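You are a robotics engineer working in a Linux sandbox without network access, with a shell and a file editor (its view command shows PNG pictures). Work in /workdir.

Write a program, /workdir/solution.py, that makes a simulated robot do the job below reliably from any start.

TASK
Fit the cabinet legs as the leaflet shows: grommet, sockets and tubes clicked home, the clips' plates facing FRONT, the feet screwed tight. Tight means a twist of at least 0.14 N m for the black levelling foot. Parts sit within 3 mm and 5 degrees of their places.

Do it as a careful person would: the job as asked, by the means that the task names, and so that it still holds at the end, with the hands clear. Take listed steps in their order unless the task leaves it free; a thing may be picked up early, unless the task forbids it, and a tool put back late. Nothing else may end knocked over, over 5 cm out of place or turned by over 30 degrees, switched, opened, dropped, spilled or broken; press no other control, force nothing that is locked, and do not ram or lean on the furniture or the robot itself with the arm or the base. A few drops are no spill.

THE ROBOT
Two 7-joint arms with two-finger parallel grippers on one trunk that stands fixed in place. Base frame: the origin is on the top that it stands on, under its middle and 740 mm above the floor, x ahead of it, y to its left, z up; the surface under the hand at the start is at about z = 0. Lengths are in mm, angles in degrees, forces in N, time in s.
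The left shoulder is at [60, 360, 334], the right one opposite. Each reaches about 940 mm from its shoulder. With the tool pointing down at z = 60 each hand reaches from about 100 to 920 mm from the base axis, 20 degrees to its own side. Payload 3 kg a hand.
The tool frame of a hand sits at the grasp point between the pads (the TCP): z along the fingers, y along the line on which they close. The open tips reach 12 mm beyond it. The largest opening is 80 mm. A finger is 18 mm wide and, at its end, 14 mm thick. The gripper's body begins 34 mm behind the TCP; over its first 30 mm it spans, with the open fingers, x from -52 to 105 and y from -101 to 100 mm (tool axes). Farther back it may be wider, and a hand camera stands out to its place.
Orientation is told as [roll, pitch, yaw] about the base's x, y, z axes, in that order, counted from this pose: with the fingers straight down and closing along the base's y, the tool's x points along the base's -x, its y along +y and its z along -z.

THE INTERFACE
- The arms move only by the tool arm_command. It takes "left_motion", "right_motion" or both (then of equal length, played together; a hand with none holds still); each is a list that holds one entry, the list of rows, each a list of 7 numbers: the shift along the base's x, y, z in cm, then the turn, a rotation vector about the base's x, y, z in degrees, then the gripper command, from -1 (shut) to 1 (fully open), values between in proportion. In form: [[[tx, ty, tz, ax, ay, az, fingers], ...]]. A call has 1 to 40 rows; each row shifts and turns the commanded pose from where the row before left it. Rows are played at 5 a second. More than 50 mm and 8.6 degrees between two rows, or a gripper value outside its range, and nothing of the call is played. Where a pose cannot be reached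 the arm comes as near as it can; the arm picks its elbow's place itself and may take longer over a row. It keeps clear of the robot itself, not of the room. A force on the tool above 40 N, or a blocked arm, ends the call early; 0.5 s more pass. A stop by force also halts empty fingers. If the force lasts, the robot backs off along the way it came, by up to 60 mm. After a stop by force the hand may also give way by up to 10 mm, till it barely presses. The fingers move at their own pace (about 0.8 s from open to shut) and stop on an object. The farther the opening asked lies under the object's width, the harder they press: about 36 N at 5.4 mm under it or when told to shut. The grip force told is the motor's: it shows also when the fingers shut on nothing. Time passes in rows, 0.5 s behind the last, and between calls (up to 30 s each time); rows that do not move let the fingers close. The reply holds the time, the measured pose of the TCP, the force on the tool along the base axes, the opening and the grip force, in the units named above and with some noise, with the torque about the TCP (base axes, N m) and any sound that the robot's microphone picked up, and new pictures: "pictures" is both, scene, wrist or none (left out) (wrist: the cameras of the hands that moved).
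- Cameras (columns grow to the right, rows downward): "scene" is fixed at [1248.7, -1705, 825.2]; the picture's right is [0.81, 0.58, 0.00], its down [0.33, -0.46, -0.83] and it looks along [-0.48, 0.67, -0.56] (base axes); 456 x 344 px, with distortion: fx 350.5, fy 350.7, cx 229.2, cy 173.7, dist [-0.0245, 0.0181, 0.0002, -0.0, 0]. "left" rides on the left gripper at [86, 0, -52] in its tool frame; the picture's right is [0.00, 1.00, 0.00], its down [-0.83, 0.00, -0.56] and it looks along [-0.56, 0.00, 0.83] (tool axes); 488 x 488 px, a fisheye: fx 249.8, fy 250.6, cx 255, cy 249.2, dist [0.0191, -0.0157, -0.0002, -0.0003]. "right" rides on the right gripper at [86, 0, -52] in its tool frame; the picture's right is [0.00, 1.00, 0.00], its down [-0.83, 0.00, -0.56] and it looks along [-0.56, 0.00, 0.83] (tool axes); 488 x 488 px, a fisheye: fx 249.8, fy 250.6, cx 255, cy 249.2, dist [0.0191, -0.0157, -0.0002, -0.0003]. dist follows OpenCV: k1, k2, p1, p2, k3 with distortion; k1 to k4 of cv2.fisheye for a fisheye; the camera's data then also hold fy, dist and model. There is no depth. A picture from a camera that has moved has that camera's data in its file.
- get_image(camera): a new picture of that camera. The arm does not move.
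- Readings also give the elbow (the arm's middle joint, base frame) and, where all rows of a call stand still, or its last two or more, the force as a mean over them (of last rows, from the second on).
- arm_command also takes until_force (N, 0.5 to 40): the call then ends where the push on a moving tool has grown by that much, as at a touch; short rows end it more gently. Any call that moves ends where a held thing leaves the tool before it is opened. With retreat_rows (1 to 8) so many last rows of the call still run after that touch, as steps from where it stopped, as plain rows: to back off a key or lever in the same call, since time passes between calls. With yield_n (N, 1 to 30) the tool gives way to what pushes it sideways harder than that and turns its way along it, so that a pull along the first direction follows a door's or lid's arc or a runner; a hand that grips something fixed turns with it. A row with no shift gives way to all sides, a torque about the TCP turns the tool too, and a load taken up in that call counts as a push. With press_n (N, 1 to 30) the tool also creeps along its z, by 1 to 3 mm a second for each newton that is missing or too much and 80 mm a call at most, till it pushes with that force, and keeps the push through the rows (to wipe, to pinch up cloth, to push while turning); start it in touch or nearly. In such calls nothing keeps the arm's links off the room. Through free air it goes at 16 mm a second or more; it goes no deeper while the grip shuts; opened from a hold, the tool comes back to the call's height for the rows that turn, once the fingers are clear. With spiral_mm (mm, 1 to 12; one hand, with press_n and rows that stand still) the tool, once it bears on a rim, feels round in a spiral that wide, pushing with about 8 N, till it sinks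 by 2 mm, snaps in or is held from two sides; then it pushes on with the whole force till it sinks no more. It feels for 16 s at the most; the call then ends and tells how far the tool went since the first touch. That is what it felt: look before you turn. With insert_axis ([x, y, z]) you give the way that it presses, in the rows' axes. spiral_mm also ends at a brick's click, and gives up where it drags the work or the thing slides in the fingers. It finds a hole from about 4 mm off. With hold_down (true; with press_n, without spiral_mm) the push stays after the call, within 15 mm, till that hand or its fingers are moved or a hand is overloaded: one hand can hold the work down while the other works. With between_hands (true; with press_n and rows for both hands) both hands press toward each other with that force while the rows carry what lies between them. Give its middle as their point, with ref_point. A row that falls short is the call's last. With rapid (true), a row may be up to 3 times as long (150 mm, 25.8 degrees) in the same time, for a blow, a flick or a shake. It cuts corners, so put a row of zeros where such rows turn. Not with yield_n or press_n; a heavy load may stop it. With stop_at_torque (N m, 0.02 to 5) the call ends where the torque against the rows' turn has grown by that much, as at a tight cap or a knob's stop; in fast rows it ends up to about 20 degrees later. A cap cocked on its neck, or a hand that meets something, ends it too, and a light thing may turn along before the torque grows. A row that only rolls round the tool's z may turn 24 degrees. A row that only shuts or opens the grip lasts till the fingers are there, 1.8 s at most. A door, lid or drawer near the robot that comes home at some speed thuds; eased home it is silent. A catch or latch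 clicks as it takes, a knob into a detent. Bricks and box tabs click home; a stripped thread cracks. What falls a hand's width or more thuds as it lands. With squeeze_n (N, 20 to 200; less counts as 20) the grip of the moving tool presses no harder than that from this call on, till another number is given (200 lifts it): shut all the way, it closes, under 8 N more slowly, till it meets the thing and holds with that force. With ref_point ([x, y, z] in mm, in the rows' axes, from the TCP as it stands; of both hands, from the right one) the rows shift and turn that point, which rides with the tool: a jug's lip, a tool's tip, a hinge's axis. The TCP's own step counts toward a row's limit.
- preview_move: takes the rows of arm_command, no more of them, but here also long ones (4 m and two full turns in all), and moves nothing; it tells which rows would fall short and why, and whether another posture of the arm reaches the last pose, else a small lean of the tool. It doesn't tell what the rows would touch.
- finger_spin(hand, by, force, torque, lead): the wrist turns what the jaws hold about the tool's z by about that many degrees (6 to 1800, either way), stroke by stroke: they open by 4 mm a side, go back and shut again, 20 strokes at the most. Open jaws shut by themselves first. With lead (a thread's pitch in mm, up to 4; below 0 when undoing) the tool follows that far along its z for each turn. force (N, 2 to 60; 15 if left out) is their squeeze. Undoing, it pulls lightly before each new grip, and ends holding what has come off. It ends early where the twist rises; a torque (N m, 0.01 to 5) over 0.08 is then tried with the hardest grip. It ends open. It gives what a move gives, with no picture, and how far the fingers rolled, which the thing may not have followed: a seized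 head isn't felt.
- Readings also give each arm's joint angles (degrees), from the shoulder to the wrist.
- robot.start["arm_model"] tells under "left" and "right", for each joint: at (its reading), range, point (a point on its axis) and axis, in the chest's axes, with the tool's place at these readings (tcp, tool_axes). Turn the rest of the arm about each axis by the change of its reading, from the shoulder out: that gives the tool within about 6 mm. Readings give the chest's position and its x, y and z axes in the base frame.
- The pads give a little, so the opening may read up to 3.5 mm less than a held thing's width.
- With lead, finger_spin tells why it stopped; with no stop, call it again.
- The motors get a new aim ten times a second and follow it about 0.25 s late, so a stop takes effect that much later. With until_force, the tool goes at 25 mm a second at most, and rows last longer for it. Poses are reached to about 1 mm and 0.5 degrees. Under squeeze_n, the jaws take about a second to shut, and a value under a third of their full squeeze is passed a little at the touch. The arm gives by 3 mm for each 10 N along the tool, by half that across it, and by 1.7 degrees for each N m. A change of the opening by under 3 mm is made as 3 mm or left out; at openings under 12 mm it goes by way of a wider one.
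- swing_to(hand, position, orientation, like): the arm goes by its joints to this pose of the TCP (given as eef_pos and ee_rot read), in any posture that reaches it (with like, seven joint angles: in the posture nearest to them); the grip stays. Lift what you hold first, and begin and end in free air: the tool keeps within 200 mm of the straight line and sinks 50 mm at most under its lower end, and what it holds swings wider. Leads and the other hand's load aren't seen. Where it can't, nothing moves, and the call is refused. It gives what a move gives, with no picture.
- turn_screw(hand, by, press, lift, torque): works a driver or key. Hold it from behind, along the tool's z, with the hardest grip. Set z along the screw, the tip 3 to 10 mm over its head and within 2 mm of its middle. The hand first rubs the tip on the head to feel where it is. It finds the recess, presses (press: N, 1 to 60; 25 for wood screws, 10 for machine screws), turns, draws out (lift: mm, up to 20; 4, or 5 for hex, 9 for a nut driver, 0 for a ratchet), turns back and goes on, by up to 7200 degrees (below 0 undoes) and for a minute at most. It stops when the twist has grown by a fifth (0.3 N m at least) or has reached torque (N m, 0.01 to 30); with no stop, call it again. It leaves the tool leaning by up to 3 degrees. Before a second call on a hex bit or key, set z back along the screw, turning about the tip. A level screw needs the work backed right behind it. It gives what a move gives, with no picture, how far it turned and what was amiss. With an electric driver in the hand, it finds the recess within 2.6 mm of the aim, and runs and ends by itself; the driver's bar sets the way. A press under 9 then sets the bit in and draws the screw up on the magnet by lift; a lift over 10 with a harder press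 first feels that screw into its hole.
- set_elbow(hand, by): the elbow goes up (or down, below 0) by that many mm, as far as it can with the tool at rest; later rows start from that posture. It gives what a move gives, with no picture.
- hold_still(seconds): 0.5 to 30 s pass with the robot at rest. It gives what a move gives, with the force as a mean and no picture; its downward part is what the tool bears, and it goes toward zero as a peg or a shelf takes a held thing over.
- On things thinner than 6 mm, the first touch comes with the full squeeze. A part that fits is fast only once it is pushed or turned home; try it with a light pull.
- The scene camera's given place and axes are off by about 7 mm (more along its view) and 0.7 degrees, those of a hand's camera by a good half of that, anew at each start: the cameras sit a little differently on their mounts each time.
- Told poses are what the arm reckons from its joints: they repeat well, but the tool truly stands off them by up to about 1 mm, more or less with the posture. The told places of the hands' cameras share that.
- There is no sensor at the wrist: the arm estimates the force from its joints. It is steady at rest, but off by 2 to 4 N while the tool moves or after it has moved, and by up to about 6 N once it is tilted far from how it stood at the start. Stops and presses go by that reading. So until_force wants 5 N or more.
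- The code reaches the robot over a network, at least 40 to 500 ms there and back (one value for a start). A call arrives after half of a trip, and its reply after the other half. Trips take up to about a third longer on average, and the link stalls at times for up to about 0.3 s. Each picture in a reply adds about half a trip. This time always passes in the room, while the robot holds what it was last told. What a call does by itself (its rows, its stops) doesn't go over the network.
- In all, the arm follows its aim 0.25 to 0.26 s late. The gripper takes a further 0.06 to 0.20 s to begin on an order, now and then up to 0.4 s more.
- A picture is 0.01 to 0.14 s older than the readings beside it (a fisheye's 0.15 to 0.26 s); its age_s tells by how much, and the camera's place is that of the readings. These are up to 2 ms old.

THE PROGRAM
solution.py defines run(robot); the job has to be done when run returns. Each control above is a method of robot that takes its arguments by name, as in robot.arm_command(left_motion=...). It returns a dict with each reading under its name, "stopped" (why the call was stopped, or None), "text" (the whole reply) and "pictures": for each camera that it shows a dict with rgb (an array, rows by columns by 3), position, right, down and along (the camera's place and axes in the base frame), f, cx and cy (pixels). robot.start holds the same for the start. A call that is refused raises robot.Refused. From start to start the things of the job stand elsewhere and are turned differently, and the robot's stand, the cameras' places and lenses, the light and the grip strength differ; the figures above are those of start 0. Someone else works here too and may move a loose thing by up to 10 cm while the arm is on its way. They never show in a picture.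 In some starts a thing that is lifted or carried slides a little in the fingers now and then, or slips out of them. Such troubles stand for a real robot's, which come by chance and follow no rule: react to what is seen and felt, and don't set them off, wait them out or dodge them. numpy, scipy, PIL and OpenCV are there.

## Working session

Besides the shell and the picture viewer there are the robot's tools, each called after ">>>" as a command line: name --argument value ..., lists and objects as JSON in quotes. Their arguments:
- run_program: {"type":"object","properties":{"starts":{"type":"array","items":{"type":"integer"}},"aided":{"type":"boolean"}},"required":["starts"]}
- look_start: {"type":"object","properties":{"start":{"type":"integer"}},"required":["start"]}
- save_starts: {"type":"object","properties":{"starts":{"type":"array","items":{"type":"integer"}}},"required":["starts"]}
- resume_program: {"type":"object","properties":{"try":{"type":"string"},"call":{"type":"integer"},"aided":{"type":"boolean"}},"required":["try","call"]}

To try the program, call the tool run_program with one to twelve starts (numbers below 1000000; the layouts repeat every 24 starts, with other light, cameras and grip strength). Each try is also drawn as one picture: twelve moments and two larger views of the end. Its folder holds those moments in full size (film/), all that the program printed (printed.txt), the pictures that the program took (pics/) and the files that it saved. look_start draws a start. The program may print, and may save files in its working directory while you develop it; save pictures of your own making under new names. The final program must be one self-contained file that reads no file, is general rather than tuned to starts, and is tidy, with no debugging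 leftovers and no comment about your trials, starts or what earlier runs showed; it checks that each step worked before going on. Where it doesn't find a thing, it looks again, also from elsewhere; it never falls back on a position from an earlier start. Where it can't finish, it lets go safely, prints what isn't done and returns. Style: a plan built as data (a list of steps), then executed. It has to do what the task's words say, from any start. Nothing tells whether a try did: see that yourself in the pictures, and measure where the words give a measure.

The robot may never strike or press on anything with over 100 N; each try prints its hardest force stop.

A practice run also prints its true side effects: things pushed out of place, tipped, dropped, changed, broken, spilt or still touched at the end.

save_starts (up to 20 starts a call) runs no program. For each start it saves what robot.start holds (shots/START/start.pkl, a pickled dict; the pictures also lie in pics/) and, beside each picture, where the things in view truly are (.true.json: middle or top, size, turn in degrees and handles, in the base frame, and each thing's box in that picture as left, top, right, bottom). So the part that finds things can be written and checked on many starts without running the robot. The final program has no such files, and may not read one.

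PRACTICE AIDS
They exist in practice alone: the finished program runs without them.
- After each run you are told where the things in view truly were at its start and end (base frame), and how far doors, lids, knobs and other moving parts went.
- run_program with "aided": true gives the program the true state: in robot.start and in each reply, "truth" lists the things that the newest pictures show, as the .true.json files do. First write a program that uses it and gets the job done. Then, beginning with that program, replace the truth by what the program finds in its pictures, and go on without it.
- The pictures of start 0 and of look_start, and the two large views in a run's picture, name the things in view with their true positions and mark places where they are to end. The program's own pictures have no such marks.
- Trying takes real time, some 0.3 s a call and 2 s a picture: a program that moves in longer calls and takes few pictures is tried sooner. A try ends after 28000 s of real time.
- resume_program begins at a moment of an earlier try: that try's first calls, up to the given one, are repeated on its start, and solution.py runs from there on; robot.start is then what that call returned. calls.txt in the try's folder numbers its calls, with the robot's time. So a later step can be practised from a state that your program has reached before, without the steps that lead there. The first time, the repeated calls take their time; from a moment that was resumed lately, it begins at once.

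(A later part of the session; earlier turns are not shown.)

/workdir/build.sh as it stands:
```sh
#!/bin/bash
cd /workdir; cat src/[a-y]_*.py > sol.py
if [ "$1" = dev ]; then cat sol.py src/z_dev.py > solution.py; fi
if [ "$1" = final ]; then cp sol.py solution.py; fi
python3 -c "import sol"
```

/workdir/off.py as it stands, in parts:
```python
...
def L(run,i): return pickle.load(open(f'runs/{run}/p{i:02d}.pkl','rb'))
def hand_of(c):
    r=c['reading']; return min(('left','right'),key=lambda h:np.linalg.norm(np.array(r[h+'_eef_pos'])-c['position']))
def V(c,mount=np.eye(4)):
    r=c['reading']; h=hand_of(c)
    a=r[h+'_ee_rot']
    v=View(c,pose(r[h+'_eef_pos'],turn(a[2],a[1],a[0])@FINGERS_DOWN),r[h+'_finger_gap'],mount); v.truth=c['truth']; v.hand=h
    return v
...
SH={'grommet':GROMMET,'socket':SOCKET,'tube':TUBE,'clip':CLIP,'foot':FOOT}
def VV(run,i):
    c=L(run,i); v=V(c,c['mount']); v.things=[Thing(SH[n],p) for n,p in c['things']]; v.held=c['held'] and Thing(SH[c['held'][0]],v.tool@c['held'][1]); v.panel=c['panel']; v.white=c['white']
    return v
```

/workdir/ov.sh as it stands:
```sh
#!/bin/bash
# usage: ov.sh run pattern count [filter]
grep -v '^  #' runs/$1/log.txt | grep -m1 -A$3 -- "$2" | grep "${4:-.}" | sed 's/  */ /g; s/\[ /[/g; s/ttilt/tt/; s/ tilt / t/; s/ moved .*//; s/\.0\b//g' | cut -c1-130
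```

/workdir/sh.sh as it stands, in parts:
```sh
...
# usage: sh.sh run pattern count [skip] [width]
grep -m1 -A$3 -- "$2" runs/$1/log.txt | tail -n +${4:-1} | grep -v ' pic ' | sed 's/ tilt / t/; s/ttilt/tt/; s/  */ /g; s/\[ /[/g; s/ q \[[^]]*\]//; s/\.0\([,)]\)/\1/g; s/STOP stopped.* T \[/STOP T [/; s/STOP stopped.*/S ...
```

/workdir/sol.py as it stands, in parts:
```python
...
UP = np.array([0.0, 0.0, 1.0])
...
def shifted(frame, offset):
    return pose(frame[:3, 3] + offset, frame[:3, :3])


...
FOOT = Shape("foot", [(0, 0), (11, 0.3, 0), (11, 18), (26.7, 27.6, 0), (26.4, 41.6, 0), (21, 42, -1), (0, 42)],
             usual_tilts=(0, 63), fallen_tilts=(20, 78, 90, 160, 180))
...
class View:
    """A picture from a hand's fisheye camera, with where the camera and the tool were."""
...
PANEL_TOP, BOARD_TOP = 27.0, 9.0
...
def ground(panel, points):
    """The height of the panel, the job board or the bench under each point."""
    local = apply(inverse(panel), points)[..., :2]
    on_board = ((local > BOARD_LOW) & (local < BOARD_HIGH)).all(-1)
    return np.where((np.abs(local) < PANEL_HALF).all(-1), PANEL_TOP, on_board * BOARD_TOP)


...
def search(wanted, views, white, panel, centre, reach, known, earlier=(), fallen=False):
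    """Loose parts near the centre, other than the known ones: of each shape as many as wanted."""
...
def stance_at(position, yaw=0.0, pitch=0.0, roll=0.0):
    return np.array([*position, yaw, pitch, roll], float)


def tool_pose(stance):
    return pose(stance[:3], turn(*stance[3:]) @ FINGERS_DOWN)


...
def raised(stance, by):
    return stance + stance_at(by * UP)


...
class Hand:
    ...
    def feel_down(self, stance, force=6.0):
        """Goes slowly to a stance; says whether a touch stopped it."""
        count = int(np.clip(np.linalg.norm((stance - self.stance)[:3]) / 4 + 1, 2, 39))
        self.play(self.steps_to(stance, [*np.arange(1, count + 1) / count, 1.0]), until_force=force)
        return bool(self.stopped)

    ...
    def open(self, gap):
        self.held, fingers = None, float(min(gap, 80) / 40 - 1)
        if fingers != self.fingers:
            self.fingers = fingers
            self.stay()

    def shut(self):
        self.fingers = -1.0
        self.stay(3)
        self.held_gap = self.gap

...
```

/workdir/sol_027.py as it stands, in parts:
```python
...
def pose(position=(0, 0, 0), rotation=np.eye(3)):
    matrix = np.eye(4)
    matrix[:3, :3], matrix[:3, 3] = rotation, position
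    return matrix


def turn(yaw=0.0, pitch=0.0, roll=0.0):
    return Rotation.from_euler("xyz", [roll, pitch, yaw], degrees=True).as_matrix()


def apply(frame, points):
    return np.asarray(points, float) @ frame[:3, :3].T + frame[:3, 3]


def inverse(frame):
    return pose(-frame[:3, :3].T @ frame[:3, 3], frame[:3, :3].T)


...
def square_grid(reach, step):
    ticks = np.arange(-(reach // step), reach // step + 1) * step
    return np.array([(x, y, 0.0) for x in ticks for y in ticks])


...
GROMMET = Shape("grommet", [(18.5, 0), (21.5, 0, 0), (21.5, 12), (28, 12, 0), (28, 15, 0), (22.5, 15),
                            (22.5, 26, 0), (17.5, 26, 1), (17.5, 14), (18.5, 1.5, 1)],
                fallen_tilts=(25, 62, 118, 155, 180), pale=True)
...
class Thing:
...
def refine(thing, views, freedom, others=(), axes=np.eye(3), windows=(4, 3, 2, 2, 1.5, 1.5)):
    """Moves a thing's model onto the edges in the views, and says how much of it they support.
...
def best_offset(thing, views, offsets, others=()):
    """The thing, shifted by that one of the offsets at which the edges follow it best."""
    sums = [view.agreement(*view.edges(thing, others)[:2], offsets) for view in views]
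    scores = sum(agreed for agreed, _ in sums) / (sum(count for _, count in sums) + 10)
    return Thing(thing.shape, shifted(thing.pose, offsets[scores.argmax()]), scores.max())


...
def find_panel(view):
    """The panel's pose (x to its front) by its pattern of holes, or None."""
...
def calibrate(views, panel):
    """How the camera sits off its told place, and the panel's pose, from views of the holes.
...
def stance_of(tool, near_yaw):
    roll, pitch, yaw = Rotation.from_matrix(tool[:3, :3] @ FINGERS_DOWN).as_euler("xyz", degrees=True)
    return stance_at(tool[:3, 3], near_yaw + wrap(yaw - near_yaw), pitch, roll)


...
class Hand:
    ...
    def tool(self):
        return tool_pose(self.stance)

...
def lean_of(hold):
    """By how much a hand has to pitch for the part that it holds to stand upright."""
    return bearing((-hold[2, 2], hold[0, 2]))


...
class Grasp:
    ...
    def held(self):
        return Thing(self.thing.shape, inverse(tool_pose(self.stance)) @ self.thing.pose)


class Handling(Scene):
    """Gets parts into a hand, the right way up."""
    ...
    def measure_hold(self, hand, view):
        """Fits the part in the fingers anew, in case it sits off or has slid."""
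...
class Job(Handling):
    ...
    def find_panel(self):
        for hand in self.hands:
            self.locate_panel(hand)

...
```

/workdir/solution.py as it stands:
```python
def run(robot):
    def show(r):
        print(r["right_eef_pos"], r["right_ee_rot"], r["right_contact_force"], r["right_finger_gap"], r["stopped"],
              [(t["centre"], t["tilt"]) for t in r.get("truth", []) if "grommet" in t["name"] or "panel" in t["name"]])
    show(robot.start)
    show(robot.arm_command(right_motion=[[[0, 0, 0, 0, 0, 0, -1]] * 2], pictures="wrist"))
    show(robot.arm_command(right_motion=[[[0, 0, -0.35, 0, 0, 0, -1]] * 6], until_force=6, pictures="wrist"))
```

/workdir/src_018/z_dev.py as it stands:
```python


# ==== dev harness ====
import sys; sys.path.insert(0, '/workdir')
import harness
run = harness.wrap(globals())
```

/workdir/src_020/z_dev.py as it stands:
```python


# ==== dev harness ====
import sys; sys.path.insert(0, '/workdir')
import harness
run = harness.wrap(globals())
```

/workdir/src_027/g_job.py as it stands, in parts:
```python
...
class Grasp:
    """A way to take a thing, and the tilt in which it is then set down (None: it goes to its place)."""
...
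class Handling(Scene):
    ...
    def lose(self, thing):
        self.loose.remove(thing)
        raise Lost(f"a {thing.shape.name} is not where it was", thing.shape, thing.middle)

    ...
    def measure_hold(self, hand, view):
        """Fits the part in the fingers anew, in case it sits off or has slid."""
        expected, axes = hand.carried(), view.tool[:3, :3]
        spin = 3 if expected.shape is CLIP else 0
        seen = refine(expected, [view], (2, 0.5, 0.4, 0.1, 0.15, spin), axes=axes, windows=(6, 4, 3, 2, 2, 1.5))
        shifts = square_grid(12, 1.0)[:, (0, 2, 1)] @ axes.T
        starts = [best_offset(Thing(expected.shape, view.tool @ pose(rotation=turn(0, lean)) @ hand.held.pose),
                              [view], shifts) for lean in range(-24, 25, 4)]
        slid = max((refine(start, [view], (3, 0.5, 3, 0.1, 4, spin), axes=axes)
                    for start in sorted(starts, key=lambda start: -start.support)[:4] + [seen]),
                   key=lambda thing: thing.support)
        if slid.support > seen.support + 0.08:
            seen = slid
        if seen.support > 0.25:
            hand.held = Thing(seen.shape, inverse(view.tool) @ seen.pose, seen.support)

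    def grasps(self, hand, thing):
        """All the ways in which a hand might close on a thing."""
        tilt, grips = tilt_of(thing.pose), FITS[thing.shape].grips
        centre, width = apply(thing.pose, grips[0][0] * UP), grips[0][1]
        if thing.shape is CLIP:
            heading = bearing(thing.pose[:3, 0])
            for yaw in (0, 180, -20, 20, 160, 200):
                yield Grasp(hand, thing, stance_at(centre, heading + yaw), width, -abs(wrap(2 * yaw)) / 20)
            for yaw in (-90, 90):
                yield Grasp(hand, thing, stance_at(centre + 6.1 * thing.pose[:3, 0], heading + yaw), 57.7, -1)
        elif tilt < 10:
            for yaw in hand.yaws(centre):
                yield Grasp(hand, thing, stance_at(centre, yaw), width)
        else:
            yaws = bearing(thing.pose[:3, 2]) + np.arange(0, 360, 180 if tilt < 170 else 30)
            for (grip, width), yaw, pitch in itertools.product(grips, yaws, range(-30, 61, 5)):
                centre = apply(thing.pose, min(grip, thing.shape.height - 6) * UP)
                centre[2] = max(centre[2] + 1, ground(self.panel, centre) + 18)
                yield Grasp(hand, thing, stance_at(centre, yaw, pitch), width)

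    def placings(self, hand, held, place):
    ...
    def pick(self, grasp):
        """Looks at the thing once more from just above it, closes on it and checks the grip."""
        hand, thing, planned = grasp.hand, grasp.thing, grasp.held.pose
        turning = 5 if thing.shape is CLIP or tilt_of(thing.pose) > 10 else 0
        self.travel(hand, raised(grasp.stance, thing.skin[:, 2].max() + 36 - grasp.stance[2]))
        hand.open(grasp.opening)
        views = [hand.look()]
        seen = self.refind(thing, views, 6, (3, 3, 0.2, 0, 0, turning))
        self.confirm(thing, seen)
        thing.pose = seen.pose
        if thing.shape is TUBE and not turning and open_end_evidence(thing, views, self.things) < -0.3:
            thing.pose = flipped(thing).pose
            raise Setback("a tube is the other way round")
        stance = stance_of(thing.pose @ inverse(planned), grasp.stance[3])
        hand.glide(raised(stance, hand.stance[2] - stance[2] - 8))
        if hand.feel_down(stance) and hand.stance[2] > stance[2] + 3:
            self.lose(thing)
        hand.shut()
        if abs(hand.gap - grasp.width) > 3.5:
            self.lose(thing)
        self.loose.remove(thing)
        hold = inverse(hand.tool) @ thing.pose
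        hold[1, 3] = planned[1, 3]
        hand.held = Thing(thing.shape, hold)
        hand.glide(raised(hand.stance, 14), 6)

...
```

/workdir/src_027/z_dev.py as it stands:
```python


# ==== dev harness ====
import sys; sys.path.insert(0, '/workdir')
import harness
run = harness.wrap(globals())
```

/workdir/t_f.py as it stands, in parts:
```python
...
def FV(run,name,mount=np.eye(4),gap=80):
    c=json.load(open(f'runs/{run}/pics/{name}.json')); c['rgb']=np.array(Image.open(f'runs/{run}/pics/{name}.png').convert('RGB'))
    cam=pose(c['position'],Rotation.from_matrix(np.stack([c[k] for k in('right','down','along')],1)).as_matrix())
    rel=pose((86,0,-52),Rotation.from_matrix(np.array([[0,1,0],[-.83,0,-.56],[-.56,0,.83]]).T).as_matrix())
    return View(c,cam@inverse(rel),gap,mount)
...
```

>>> resume_program --try "027_start2555" --call 70 --aided true

```text
start 2555: the program ran to its end; ended at 182 s after 2 calls; force stops 0; side effects: lg collar is still touched; picture: runs/030_start2555/film.png
truly, at the start (base frame, mm): white plinth clip middle [566.0, -295.0, 17.0], turned 90.0 degrees; white plinth clip middle [566.0, -390.0, 17.0], turned 90.0 degrees; grey leg socket middle [380.0, -295.0, 29.0], turned 90.0 degrees; black leg tube middle [376.0, 302.0, 27.0], turned -33.0 degrees; black levelling foot middle [418.0, 480.0, 20.0], turned 36.0 degrees; grey leg socket middle [380.0, -390.0, 29.0], turned 90.0 degrees; black leg tube middle [366.0, 381.0, 27.0], turned 59.0 degrees; black levelling foot middle [521.0, 454.0, 30.0], turned -1.0 degrees; grey leg socket middle [475.0, -295.0, 29.0], turned 90.0 degrees; black leg tube middle [450.0, 315.0, 53.0], turned 90.0 degrees; black levelling foot middle [697.0, 301.0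, 30.0], turned 93.0 degrees; grey leg socket middle [475.0, -390.0, 29.0], turned 90.0 degrees; black leg tube middle [450.0, 400.0, 53.0], turned 90.0 degrees; black levelling foot middle [652.0, 445.0, 30.0], turned 31.0 degrees; white waste grommet middle [673.0, -322.0, 22.0], turned 151.0 degrees; cabinet bottom panel middle [480.0, 10.0, 18.0], turned 90.0 degrees
truly, at the end (base frame, mm): white plinth clip middle [566.0, -295.0, 17.0], turned 90.0 degrees; white plinth clip middle [566.0, -390.0, 17.0], turned 90.0 degrees; grey leg socket middle [380.0, -295.0, 29.0], turned 90.0 degrees; black leg tube middle [379.0, 304.0, 27.0], turned 43.0 degrees; black levelling foot middle [418.0, 480.0, 20.0], turned 36.0 degrees; grey leg socket middle [380.0, -390.0, 29.0], turned 90.0 degrees; black leg tube middle [366.0, 385.0, 27.0], turned 93.0 degrees; black levelling foot middle [521.0, 454.0, 30.0], turned -1.0 degrees; grey leg socket middle [475.0, -295.0, 29.0], turned 90.0 degrees; black leg tube middle [450.0, 315.0, 53.0], turned 90.0 degrees; black levelling foot middle [697.0, 301.0, 30.0], turned 93.0 degrees; grey leg socket middle [475.0, -390.0, 29.0], turned 90.0 degrees; black leg tube middle [450.0, 400.0, 53.0], turned 90.0 degrees; black levelling foot middle [652.0, 445.0, 30.0], turned 31.0 degrees; white waste grommet middle [416.0, 6.0, 42.0], turned -165.0 degrees; cabinet bottom panel middle [480.0, 10.0, 18.0], turned 90.0 degrees
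[415.1, 5.7, 68.2] [-0.2, -7.5, 30.7] [-0.4, 0.3, -0.2] 42.6 None [([416.0, 6.0, 48.0], 8), ([480.0, 10.0, 18.0], 0)]
[415.1, 5.7, 68.2] [-0.2, -7.5, 30.7] [-0.3, 0.3, -0.2] 42.6 None [([416.0, 6.0, 48.0], 8), ([480.0, 10.0, 18.0], 0)]
[415.1, 6.4, 61.5] [-0.2, -7.5, 30.7] [-0.3, 0.4, 1.4] 42.6 stopped in row 4 (right hand): the force on the tool changed by as much as was asked; the commanded pose now lies on the row's line, as far along as the tool got [([416.0, 6.0, 42.0], 7), ([480.0, 10.0, 18.0], 0)]
```

```bash
cd /workdir; cp sol_027.py solution.py; cat > t_g3.py <<'EOF'
from t_f import *
R='027_start2555'
vs=[FV(R,f'{n:03d}_right') for n in (3,6,9,11,14,16)]
mount,panel,u=calibrate(vs,find_panel(vs[0])); print(mount[:3,3],panel[:3,3],u)
c=[m for m in (L('028_start2555',i) for i in range(16,26)) if hand_of(m)=='right' and m['held']][0]; print(c['mount'][:3,3])
v=FV(R,'088_right',mount,43)
pv=FV(R,'079_right',mount,67); g=Thing(GROMMET,pose((674,-322,9))); g=refine(best_offset(g,[pv],square_grid(6,1.)),[pv],(3,3,.2,0,0,0)); print(g.middle,g.support,stance_of(pv.tool,0),stance_of(v.tool,0))
class H:
    def carried(s): return Thing(GROMMET,v.tool@s.held.pose)
import collections
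rng=np.random.default_rng(0)
for k in range(14):
    h=H(); h.held=Thing(GROMMET,pose(rng.normal(0,.6,3)*(1,.2,.5),turn(0,rng.normal(0,.3),rng.normal(0,.3)))@c['held'][1]); b=h.held.middle
    Handling.measure_hold(None,h,v); print(b,'->',h.held.middle,round(lean_of(h.held.pose),1),round(h.held.support,2))
axes=v.tool[:3,:3]
for lean in range(-24,25,4):
    s=best_offset(Thing(GROMMET,v.tool@pose(rotation=turn(0,lean))@c['held'][1]),[v],square_grid(12,1.0)[:,(0,2,1)]@axes.T)
    r=refine(s,[v],(3,.5,3,.1,4,0),axes=axes); p=inverse(v.tool)@r.pose
    print(lean,round(s.support,2),apply(inverse(v.tool),s.middle),round(r.support,2),apply(p,GROMMET.middle),round(lean_of(p),1))
EOF
python3 t_g3.py
```

```text
[2.87 3.09 7.11] [481.62  10.16  27.  ] 0.17161684117226247
[2.86 3.08 7.1 ]
[ 674.88 -322.01   22.41] 0.7140052535389099 [ 676.01 -323.56   71.46  -11.28   -0.17    0.11] [422.31   8.18 106.17  30.75   0.08   0.06]
[ 0.7  -0.06 16.12] -> [ 0.8  -0.37 19.98] 0.3 0.67
[ 0.77  0.17 16.21] -> [ 0.79 -0.33 19.98] 0.3 0.67
[ 0.22  0.02 15.23] -> [ 0.77 -0.34 19.99] 0.4 0.67
[ 0.21 -0.24 15.83] -> [ 0.87 -0.44 19.93] 0.2 0.67
[ 0.57 -0.   15.73] -> [ 0.82 -0.42 19.96] 0.3 0.67
[ 0.63 -0.2  15.65] -> [ 0.82 -0.41 19.95] 0.3 0.67
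[ 0.06 -0.13 15.88] -> [ 0.85 -0.4  19.94] 0.2 0.68
[ 0.89 -0.29 15.88] -> [ 0.86 -0.45 19.94] 0.2 0.68
[-0.07  0.07 16.33] -> [ 0.86 -0.4  19.94] 0.2 0.68
[ 0.58 -0.03 16.51] -> [ 0.89 -0.44 19.92] 0.2 0.68
[ 0.89 -0.13 15.92] -> [ 0.81 -0.33 19.97] 0.3 0.67
[ 0.75  0.02 16.14] -> [ 0.8  -0.36 19.97] 0.3 0.67
[ 0.31 -0.26 16.45] -> [ 0.83 -0.41 19.95] 0.3 0.68
[ 0.51  0.28 16.32] -> [ 0.84 -0.27 19.94] 0.3 0.66
-24 0.43 [ 4.09 -0.09  6.8 ] 0.39 [ 4.43 -0.15  6.09] 23.5
-20 0.41 [ 2.13 -0.09 10.18] 0.4 [ 2.6  -0.19 10.03] 18.3
-16 0.42 [ 2.2  -0.09 11.48] 0.42 [ 2.22 -0.31 11.45] 15.7
-12 0.42 [ 2.29 -0.09 12.71] 0.42 [ 1.72 -0.39 13.24] 12.8
-8 0.42 [-4.61 -0.09 26.86] 0.31 [-5.35  0.02 27.73] 9.6
-4 0.5 [-1.5  -0.09 20.93] 0.64 [ 0.6  -0.39 20.07] 0.6
0 0.54 [ 0.62 -0.09 19.93] 0.67 [ 0.82 -0.39 19.96] 0.3
4 0.5 [-0.27 -0.09 22.85] 0.56 [-0.02 -0.43 22.51] -2.8
8 0.44 [ 0.83 -0.09 20.69] 0.46 [ 1.12 -0.36 20.36] -8.2
12 0.37 [ 1.91 -0.09 19.45] 0.38 [ 1.63 -0.37 19.31] -11.1
16 0.34 [-1.02 -0.09 19.14] 0.32 [-1.06  0.04 18.94] -15.8
20 0.3 [ 0.03 -0.09 18.76] 0.39 [-0.17 -0.28 18.78] -19.9
24 0.26 [-4.96 -0.09 18.3 ] 0.26 [-6.2   0.2  19.15] -22.7
```

```bash
cd /workdir; cat > t_hold2.py <<'EOF'
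from t_f import *
import sys,multiprocessing as mp
def old(held,view):
    class H:
        def carried(s): return Thing(s.held.shape,view.tool@s.held.pose)
    h=H(); h.held=held; Handling.measure_hold(None,h,view); return h.held
def new(held,view):
    expected, axes = Thing(held.shape,view.tool@held.pose), view.tool[:3, :3]
    spin = 3 if expected.shape is CLIP else 0
    seen = refine(expected, [view], (2, 0.5, 0.4, 0.1, 0.15, spin), axes=axes, windows=(6, 4, 3, 2, 2, 1.5))
    shifts = np.array(list(itertools.product(range(-12, 13), range(-2, 3), range(-12, 13)))) @ axes.T
    starts = [best_offset(Thing(expected.shape, view.tool @ pose(rotation=turn(0, lean)) @ held.pose),
                          [view], shifts) for lean in range(-24, 25, 4)]
    slid = max((refine(start, [view], (3, 0.5, 3, 0.1, 4, spin), axes=axes)
                for start in sorted(starts, key=lambda start: -start.support)[:6] + [seen]),
               key=lambda thing: thing.support)
    if slid.support > seen.support + 0.08: seen = slid
    return Thing(seen.shape, inverse(view.tool) @ seen.pose, seen.support) if seen.support>.25 else held
def case(a):
    run,i=a; c=L(run,i); v=VV(run,i); held=Thing(SH[c['held'][0]],c['held'][1]); rng=np.random.default_rng(i)
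    t0=time.process_time(); ref=new(held,v); dt=time.process_time()-t0; o=old(held,v); out=[]
    def err(t): return np.linalg.norm((t.pose[:3,3]-ref.pose[:3,3])[:2])
    for k in range(3):
        base=shifted(ref.pose,(0,held.pose[1,3]-ref.pose[1,3],0))
        p=Thing(held.shape,pose((rng.uniform(-3,3)*(k>0),0,-rng.uniform(2,7)),turn(0,rng.uniform(-12,12)*(k==2)))@base)
        out.append((err(old(p,v)),err(new(p,v))))
    return held.shape.name,run,i,ref.support,(ref.middle-held.middle)[1],err(o),dt,out
if __name__=='__main__':
    c=[m for m in (L('028_start2555',i) for i in range(16,26)) if hand_of(m)=='right' and m['held']][0]
    w=V(c); v=FV('027_start2555','088_right',c['mount'],43); tool=v.told@inverse(inverse(w.tool)@w.told)
    pic=json.load(open('runs/027_start2555/pics/088_right.json')); pic['rgb']=v.rgb; v=View(pic,tool,42.6,c['mount'])
    for f in (old,new):
        r=f(Thing(GROMMET,c['held'][1]),v); print(f.__name__,r.middle,round(lean_of(r.pose),1),round(r.support,2))
    cases=[(os.path.basename(d),i) for d in sorted(glob.glob('runs/019_*')+glob.glob('runs/028_*')) for i in range(12,len(glob.glob(d+'/p*.pkl'))) if L(os.path.basename(d),i)['held']]
    print(len(cases),os.cpu_count())
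    with mp.Pool(min(4,os.cpu_count())) as P: R=P.map(case,cases[::2])
    pickle.dump(R,open('v/hold2.pkl','wb'))
    for n in SH:
        r=[x for x in R if x[0]==n]; e=np.array([x[7] for x in r])
        print(n,len(r),'max|dy|',max(abs(x[4]) for x in r).round(1),'old!=new',[(x[1][-4:],x[2],round(x[5],1)) for x in r if x[5]>.7],'bad old',(e[...,0]>1.5).sum(0),'bad new',(e[...,1]>1.5).sum(0),'cpu',np.mean([x[6] for x in r]).round(1))
EOF
OMP_NUM_THREADS=1 timeout 570 python3 t_hold2.py
```

```text
old [-4.34 -0.36 22.81] -7.3 0.42
new [ 0.24 -1.87 19.45] 0.4 0.67
161 2
grommet 4 max|dy| 1.7 old!=new [] bad old [1 1 1] bad new [0 0 0] cpu 0.6
socket 18 max|dy| 1.9 old!=new [] bad old [3 3 5] bad new [0 0 0] cpu 0.4
tube 31 max|dy| 0.9 old!=new [] bad old [0 1 1] bad new [1 1 1] cpu 0.4
clip 10 max|dy| 1.4 old!=new [] bad old [0 0 0] bad new [0 0 0] cpu 0.8
foot 18 max|dy| 0.8 old!=new [] bad old [0 0 0] bad new [0 0 0] cpu 0.5
```

```bash
cd /workdir; python3 - <<'EOF'
import pickle,numpy as np
for x in pickle.load(open('v/hold2.pkl','rb')):
    if np.max(np.array(x[7])[:,1])>1.0: print(x[:7],np.round(x[7],1).tolist())
def sub(path, old, new):
    s=open(path).read(); assert s.count(old)==1,(path,old,s.count(old)); open(path,'w').write(s.replace(old,new))
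sub('src/g_job.py','shifts = square_grid(12, 1.0)[:, (0, 2, 1)] @ axes.T','shifts = np.array(list(itertools.product(range(-12, 13), range(-2, 3), range(-12, 13)))) @ axes.T')
sub('src/g_job.py','-start.support)[:4] + [seen])','-start.support)[:6] + [seen])')
sub('src/g_job.py','''                centre = apply(thing.pose, min(grip, thing.shape.height - 6) * UP)
                centre[2] = max(centre[2] + 1, ground(self.panel, centre) + 18)
                yield Grasp(hand, thing, stance_at(centre, yaw, pitch), width)
''','''                stance = stance_at(apply(thing.pose, min(grip, thing.shape.height - 6) * UP), yaw, pitch)
                tips = apply(tool_pose(stance), list(itertools.product((-12, 12), (-width / 2 - 26, width / 2 + 26),
                                                                       (0, 12))))
                lift = max(1, ground(self.panel, tips).max() + 18 - stance[2])
                if lift < 16:
                    yield Grasp(hand, thing, raised(stance, lift), width, -lift / 3)
''')
sub('src/g_job.py','''        if hand.feel_down(stance) and hand.stance[2] > stance[2] + 3:
            self.lose(thing)
        hand.shut()
        if abs(hand.gap - grasp.width) > 3.5:
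            self.lose(thing)
''','''        blocked = hand.feel_down(stance) and hand.stance[2] > stance[2] + 6
        if not blocked:
            hand.shut()
        if blocked or abs(hand.gap - grasp.width) > 3.5:
            hand.unreached.append(stance)
            self.lose(thing)
''')
EOF
./build.sh; cat t_plan.py
```

```text
('socket', '019_start16', 31, np.float64(0.6346414820497817), np.float64(-0.7867014971309254), np.float64(0.0), 0.3666296430000031) [[0.3, 0.2], [0.2, 1.1], [0.2, 0.3]]
('tube', '019_start16', 73, np.float64(0.6128177622600918), np.float64(0.5557453480369362), np.float64(0.0), 0.38280076799999563) [[0.9, 0.8], [0.9, 1.1], [0.9, 1.2]]
('foot', '019_start19', 97, np.float64(0.7251680132091616), np.float64(0.7145876758948002), np.float64(0.0), 0.5301509340000052) [[0.3, 0.3], [1.1, 1.1], [0.3, 0.2]]
('foot', '019_start21', 84, np.float64(0.6802340743690964), np.float64(-0.06528396641882905), np.float64(0.0), 0.5360365260000037) [[0.2, 0.2], [1.0, 1.0], [0.1, 0.1]]
('tube', '019_start8', 44, np.float64(0.6095171920637967), np.float64(-0.6867066686538451), np.float64(0.0), 0.34457915199999434) [[0.2, 1.9], [1.8, 1.9], [1.8, 1.9]]
from lay import *
import os,sys
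from multiprocessing import Pool
def one(a):
    s,seed=a; j=job_for(s,seed); out=[]; j.busy=j.hands[0]
    for shape,places in ((GROMMET,['middle']),(SOCKET,["left front", "left rear", "right front", "right rear"]),(TUBE,["right rear", "right front", "left front", "left rear"]),(CLIP,["left front", "right front"]),(FOOT,["right rear", "left rear", "right front", "left front"])):
        for pl in places:
            if shape in (GROMMET,SOCKET,CLIP):
                j.loose.remove([t for t in j.loose if t.shape is shape][0]); j.fitted[shape,pl]=seated(j.panel,shape,pl); continue
            o=[]
            for n in range(7):
                try: g=j.best_grasp([t for t in j.loose if t.shape is shape],pl)
                except Setback as e: o.append('NONE'); break
                h=g.hand
                room=j.column_room(g.stance,g.opening,j.obstacles(but=g.thing))
                L=min(h.posture(raised(st,z))[1] for z in (0,60,110) for st in (g.stance,))
                if g.release is not None or room<6 or g.stance[4]: o.append(f"{shape.name[0]}{h.side[0]}{g.stance[4]:.0f}>{g.release}"+(f" r{room:.0f}" if room<7 else '')+(f" L{L:.0f}" if L<245 else '')+(f" q{h.posture(g.stance)[0][5]:.0f}" if h.posture(g.stance)[0][5]<5 else ''))
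                j.loose.remove(g.thing); j.busy=h
                if g.release is None: break
                h.held=g.held; spot,st=j.best_spot(h,g.release); t=rested(h.carried(st),j.panel); h.held=None
                r=j.column_room(st,80,j.obstacles())
                if r<8: o.append(f'(R{r:.0f})')
                j.loose.append(t)
            else: o.append('LOOP')
            if o: out.append(' '.join(o))
            j.fitted[shape,pl]=seated(j.panel,shape,pl)
    return f"{s}.{seed}: "+' | '.join(out)
if __name__=='__main__':
    t=time.time()
    with Pool(os.cpu_count()) as p:
        for r in p.imap(one,[(s,k) for s in range(24) for k in map(int,sys.argv[1:])]): print(r,flush=True)
    print(time.time()-t)
```

```bash
cd /workdir; python3 - <<'EOF'
def sub(path, old, new):
    s=open(path).read(); assert s.count(old)==1,(path,old,s.count(old)); open(path,'w').write(s.replace(old,new))
sub('src/g_job.py','''                stance = stance_at(apply(thing.pose, min(grip, thing.shape.height - 6) * UP), yaw, pitch)
                tips = apply(tool_pose(stance), list(itertools.product((-12, 12), (-width / 2 - 26, width / 2 + 26),
                                                                       (0, 12))))
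                lift = max(1, ground(self.panel, tips).max() + 18 - stance[2])
                if lift < 16:
                    yield Grasp(hand, thing, raised(stance, lift), width, -lift / 3)
''','''                centre = apply(thing.pose, min(grip, thing.shape.height - 6) * UP)
                centre[2] = max(centre[2] + 1, ground(self.panel, centre) + 18)
                stance, span = stance_at(centre, yaw, pitch), width / 2 + 26
                tips = apply(tool_pose(stance), list(itertools.product((-12, 12), (-span, span), (0, 12))))
                lift = max(0, BOARD_TOP + 18 - centre[2]) if ground(self.panel, tips).any() else 0
                yield Grasp(hand, thing, raised(stance, lift), width, -lift)
''')
EOF
./build.sh; OMP_NUM_THREADS=1 timeout 570 python3 t_plan.py 0 | cut -c1-220
```

```text
0.0: tl-15>0 r5 (R3) | tl20>0 (R-3)
1.0: tl35>0 (R4) | tl10>90 tl-25>0 | fl50>None r5 | fl45>None r6 q-3
2.0: fl45>None
3.0: tl5>90 q1 tr-15>0 | tl10>90 tl-15>0 | fl45>None
4.0: tr-15>0 r7 | tl30>90 tl35>0
5.0: tl5>90 tl-25>0 | fl50>None
6.0: tl0>90 tl40>0 | tl-15>0 L228 q-4 (R3)
7.0: tl40>0 | tl15>90 tl35>0
8.0: tl-15>0 r6 | tl15>90 tr35>0
9.0: tl0>90 tl-15>0 | tl15>90 tl-25>0 | tr20>0 (R-9) | tr5>90 tr45>0 | fl0>0
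10.0: tl35>0 | fl-15>0
11.0: tl15>90 tl35>0 | tl10>90 L245 tl35>0 | fl45>None r6
12.0: 
13.0: tl0>90 tl-15>0 | tl5>90 tl35>0 | tl0>90 r7 q3 tl35>0 | fl45>None | fl45>None r6
14.0: tl55>0 r5 L232 | tl15>90 tl-15>0
15.0: tl25>0 r6 (R-1)
16.0: tl0>90 L237 q-1 tr-15>0 | tl35>0 L235 q-7
17.0: tl5>90 q3 tl-25>0 | fl0>0
18.0: fl45>None
19.0: tl10>90 q3 tl35>0
20.0: tl10>90 tl40>0 | fl45>None
21.0: tl40>0 | tl5>90 r7 tr-15>0 | tl-15>90 tl40>0
22.0: 
23.0: tl45>0 L189 | tl-20>90 tl-15>0 q-1 | tl0>90 tl35>0
165.96500515937805
```

```bash
cd /workdir; n=$(grep 'STEP start_thread foot left front' runs/028_start2555/log.txt | head -1 | awk '{print $NF}'); cat > t_mk.py <<EOF
from t_f import *
S=pickle.load(open('runs/028_start2555/state$n.pkl','rb')); mount,panel,white,_=S['hands']['left']
sv=[FV('027_start2555',f'{n}_left',mount) for n in (1002,1009,1011,1013)]
t=search({FOOT:1},sv,white,panel,np.array([485,469,27.]),150,[],(),True)[0]
S['loose']=[('foot',t.pose)]; S['busy']='left'; S['hands']['left']=(mount,panel,white,0.9)
pickle.dump(S,open('runs/027_start2555/state973.pkl','wb')); print(S['step'],len(S['fitted']))
EOF
python3 t_mk.py; echo '{"run":"027_start2555","call":973}' > resume.json; ./build.sh dev
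```

```text
['start_thread', 'foot', 'left front'] 14
```

>>> resume_program --try "027_start2555" --call 973 --aided true

```text
start 2555: the program ran to its end; ended at 2598 s after 157 calls; force stops 1, the hardest at 40 N; side effects: none; picture: runs/031_start2555/film.png
truly, at the start (base frame, mm): white plinth clip middle [566.0, -295.0, 17.0], turned 90.0 degrees; white plinth clip middle [566.0, -390.0, 17.0], turned 90.0 degrees; grey leg socket middle [380.0, -295.0, 29.0], turned 90.0 degrees; black leg tube middle [376.0, 302.0, 27.0], turned -33.0 degrees; black levelling foot middle [418.0, 480.0, 20.0], turned 36.0 degrees; grey leg socket middle [380.0, -390.0, 29.0], turned 90.0 degrees; black leg tube middle [366.0, 381.0, 27.0], turned 59.0 degrees; black levelling foot middle [521.0, 454.0, 30.0], turned -1.0 degrees; grey leg socket middle [475.0, -295.0, 29.0], turned 90.0 degrees; black leg tube middle [450.0, 315.0, 53.0], turned 90.0 degrees; black levelling foot middle [697.0, 301.0, 30.0], turned 93.0 degrees; grey leg socket middle [475.0, -390.0, 29.0], turned 90.0 degrees; black leg tube middle [450.0, 400.0, 53.0], turned 90.0 degrees; black levelling foot middle [652.0, 445.0, 30.0], turned 31.0 degrees; white waste grommet middle [673.0, -322.0, 22.0], turned 151.0 degrees; cabinet bottom panel middle [480.0, 10.0, 18.0], turned 90.0 degrees
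truly, at the end (base frame, mm): white plinth clip middle [569.0, -171.0, 63.0], turned 88.0 degrees; white plinth clip middle [569.0, 189.0, 63.0], turned 89.0 degrees; grey leg socket middle [562.0, 189.0, 36.0], turned 101.0 degrees; black leg tube middle [563.0, 189.0, 76.0], turned -81.0 degrees; black levelling foot middle [563.0, 189.0, 121.0], turned 26.0 degrees; grey leg socket middle [399.0, -171.0, 36.0], turned 67.0 degrees; black leg tube middle [398.0, 189.0, 75.0], turned -47.0 degrees; black levelling foot middle [563.0, -171.0, 120.0], turned -1.0 degrees; grey leg socket middle [398.0, 189.0, 36.0], turned 38.0 degrees; black leg tube middle [399.0, -171.0, 75.0], turned 28.0 degrees; black levelling foot middle [399.0, -171.0, 120.0], turned 30.0 degrees; grey leg socket middle [563.0, -171.0, 36.0], turned 81.0 degrees; black leg tube middle [563.0, -171.0, 75.0], turned 95.0 degrees; black levelling foot middle [398.0, 189.0, 120.0], turned -31.0 degrees; white waste grommet middle [420.0, 9.0, 28.0], turned -162.0 degrees; green work shorts middle [540.0, -744.0, 33.0], its own corners (two of the hem, then the upper outer ends) [[592.0, -753.0, 1.0], [587.0, -635.0, 1.0], [478.0, -621.0, 3.0], [452.0, -771.0, 3.0]], the middle of its top edge [523.0, -666.0, 1.0], 18% lying open
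start thread, foot, left front: a foot slipped out of the fingers
All four legs are fitted.
```

```bash
cd /workdir; ./ov.sh 031_start2555 'STEP' 60 'STEP\|SETB\|GRASP\|HOLD\|INSPECT\|found' ; grep FINAL runs/031_start2555/log.txt | cut -c1-700;  grep FINAL runs/028_start2555/log.txt | cut -c1-700; grep -B8 -m1 SETBACK runs/031_start2555/log.txt | sed 's/  */ /g; s/\[ /[/g; s/ q \[[^]]*\]//; s/ Mz [^ ]*//' | cut -c1-220
```

```text
STEP start_thread foot left front at call 973
GRASP left [485.3 464.3 27. 91.5 -15. 0. ] open 76 release 85 grip 24 merit -53.1
INSPECT foot [485.5 468.5 28.5] t163.2 sup 1.00 ERR [0.5 -0.5 0.5] tt 163 heading -92
GRASP left [485.3 464.4 27. 87.8 -20. 0. ] open 76 release 85 grip 24 merit -53.4
SETBACK a foot slipped out of the fingers
 found foot [483.7 405.3 30. ] t180 sup 0.73 ERR [-0.3 -0.7 0. ] tt 180
STEP start_thread foot left front at call 1019
GRASP left [483.7 405.3 27. -90. -25. 0. ] open 76 release 85 grip 24 merit -49.5
INSPECT foot [484.1 405.5 30. ] t180 sup 0.73 ERR [0.1 -0.5 0. ] tt 180 heading 0
GRASP left [484.1 405.5 27. -90.3 -25. 0. ] open 76 release 85 grip 24 merit -49.5
HOLD foot [581.8 49.3 83.7] t84.9 sup 1.00 ERR [0.8 0.3 1.7] tt 84 sup 0.63 shift [1.8 -0.9 1.4]
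 found foot [558.9 48.6 47.9] t60 sup 0.72 ERR [-0.1 -0.4 0.9] tt 60
GRASP left [571. 48.3 55.9 -1.3 50. -0. ] open 76 release None grip 36 merit 8
INSPECT foot [558.8 48.8 47.9] t59.9 sup 0.72 ERR [-0.2 -0.2 0.9] tt 60 heading -1
GRASP left [570.9 48.6 55.9 -0.8 50. 0. ] open 76 release None grip 36 merit 8.2
HOLD foot [562.5 188.2 191.9] t0.8 sup 1.00 ERR [-0.5 -1.8 0.9] tt 2 sup 0.56 shift [-0.7 -1.4 -0.6]
STEP run_down foot left front at call 1076
STEP tighten foot left front at call 1105
STEP check_plates at call 1120
STEP clear_hands at call 1128
FINAL [('cl', 569.0, -171.0, 63.0, 88.0, 0), ('cl', 569.0, 189.0, 63.0, 89.0, 1), ('so', 562.0, 189.0, 36.0, 101.0, 1), ('tu', 563.0, 189.0, 76.0, -81.0, 1), ('fo', 563.0, 189.0, 121.0, 26.0, 1), ('so', 399.0, -171.0, 36.0, 67.0, 0), ('tu', 398.0, 189.0, 75.0, -47.0, 0), ('fo', 563.0, -171.0, 120.0, -1.0, 0), ('so', 398.0, 189.0, 36.0, 38.0, 0), ('tu', 399.0, -171.0, 75.0, 28.0, 0), ('fo', 399.0, -171.0, 120.0, 30.0, 0), ('so', 563.0, -171.0, 36.0, 81.0, 0), ('tu', 563.0, -171.0, 75.0, 95.0, 0), ('fo', 398.0, 189.0, 120.0, -31.0, 0), ('gr', 420.0, 9.0, 28.0, -162.0, 0)]
FINAL [('cl', 568.0, -170.0, 63.0, 90.0, 0), ('cl', 569.0, 190.0, 63.0, 89.0, 1), ('so', 562.0, -170.0, 36.0, 82.0, 0), ('tu', 563.0, 189.0, 76.0, -78.0, 1), ('fo', 563.0, 189.0, 121.0, -19.0, 1), ('so', 398.0, -170.0, 36.0, 68.0, 0), ('tu', 398.0, 190.0, 75.0, -53.0, 0), ('fo', 562.0, -170.0, 120.0, -3.0, 0), ('so', 562.0, 190.0, 36.0, 77.0, 1), ('tu', 398.0, -170.0, 75.0, 29.0, 0), ('fo', 398.0, -170.0, 120.0, 31.0, 0), ('so', 398.0, 190.0, 36.0, 82.0, 0), ('tu', 562.0, -170.0, 75.0, 81.0, 0), ('fo', 398.0, 190.0, 120.0, -32.0, 0), ('gr', 420.0, 10.0, 28.0, -166.0, 0)]
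REFIND foot [485.8 468.5 28.6] tilt 163.2 sup 0.69 ERR [0.8 -0.5 0.6] ttilt 163 moved [0.3 0.1 0. ]
 #999 t2290/49 l 5 [485.6 464.6 79.7] [0.1 -20.1 89.8] F [-0.1 -0.2 -0.5] gap 75.9 T [('fo', 485.0, 469.0, 28.0, -95.0, 163)]
 #1000 t2294/52 l 15{'until_force': 6.0} [485.4 464.9 26.4] [-0.1 -19.6 89.9] F [0.5 0.4 -0.2] gap 75.9 T [('fo', 485.0, 469.0, 28.0, -95.0, 163)]
 #1001 t2296/56 l 3 [485.4 464.9 26.4] [-0.1 -19.6 89.9] F [0.5 0.4 -0.3] gap 52.5 T [('fo', 485.0, 469.0, 28.0, -95.0, 163)]
 #1002 t2298/60 l 7 [485.7 464.9 40.7] [-0.1 -19.6 89.9] F [0.8 -1.4 -1.4] gap 52.5 T [('fo', 485.0, 469.0, 42.0, -95.0, 163)]
 #1003 t2303/66 l 11 [485. 464.6 170.5] [-0.1 -19.6 89.9] F [1. -0.5 -0.2] gap 52.5 T [('fo', 485.0, 469.0, 172.0, -95.0, 163)]
 #1004 t2305/68 l 7 [486.6 464.7 170.1] [0.2 -0.2 89.7] F [0.3 -0.4 -0.7] gap 52.5 T [('fo', 486.0, 469.0, 170.0, -95.0, 143)]
 #1005 t2307/71 l 37 [495.1 394.7 169.6] [0.1 -0.2 49.3] F [-0.3 0.1 -0.7] gap 11.2 STOP stopped in row 6 (left hand): the held thing left the tool; the commanded pose is now the measured one ['heard: thud'] T [('fo', 48
SETBACK a foot slipped out of the fingers
```

```bash
cd /workdir; ./build.sh final; cp solution.py sol_032.py; rm -rf src_032; cp -r src src_032; diff sol_027.py solution.py; awk 'length>120' solution.py | wc -l; grep -n '#' solution.py | grep -v -- '-----'
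```

```text
1098c1098
<         shifts = square_grid(12, 1.0)[:, (0, 2, 1)] @ axes.T
---
>         shifts = np.array(list(itertools.product(range(-12, 13), range(-2, 3), range(-12, 13)))) @ axes.T
1102c1102
<                     for start in sorted(starts, key=lambda start: -start.support)[:4] + [seen]),
---
>                     for start in sorted(starts, key=lambda start: -start.support)[:6] + [seen]),
1127c1127,1130
<                 yield Grasp(hand, thing, stance_at(centre, yaw, pitch), width)
---
>                 stance, span = stance_at(centre, yaw, pitch), width / 2 + 26
>                 tips = apply(tool_pose(stance), list(itertools.product((-12, 12), (-span, span), (0, 12))))
>                 lift = max(0, BOARD_TOP + 18 - centre[2]) if ground(self.panel, tips).any() else 0
>                 yield Grasp(hand, thing, raised(stance, lift), width, -lift)
1197,1200c1200,1204
<         if hand.feel_down(stance) and hand.stance[2] > stance[2] + 3:
<             self.lose(thing)
<         hand.shut()
<         if abs(hand.gap - grasp.width) > 3.5:
---
>         blocked = hand.feel_down(stance) and hand.stance[2] > stance[2] + 6
>         if not blocked:
>             hand.shut()
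>         if blocked or abs(hand.gap - grasp.width) > 3.5:
>             hand.unreached.append(stance)
0
203:    base: Shape | None      # the part that it goes into or onto; None for a hole
204:    entry: float            # the height of its lower end over the panel as it meets that
205:    seat: float             # the same when it is home
206:    bite: float             # how far it has to be in to count as started
207:    grips: tuple            # (height on the part, width) of the grip as it stands, then of others
208:    releases: tuple         # the tilts in which it may be set down
610:# A stance of a hand is (x, y, z, yaw, pitch, roll); its yaw counts on past a half turn.
1281:# A leg turns in its hole once the twist on its foot is more than friction holds. Pressing the foot
1282:# down raises that twist, and a clip's plate is set this far ahead, to be drawn square at the last.
```

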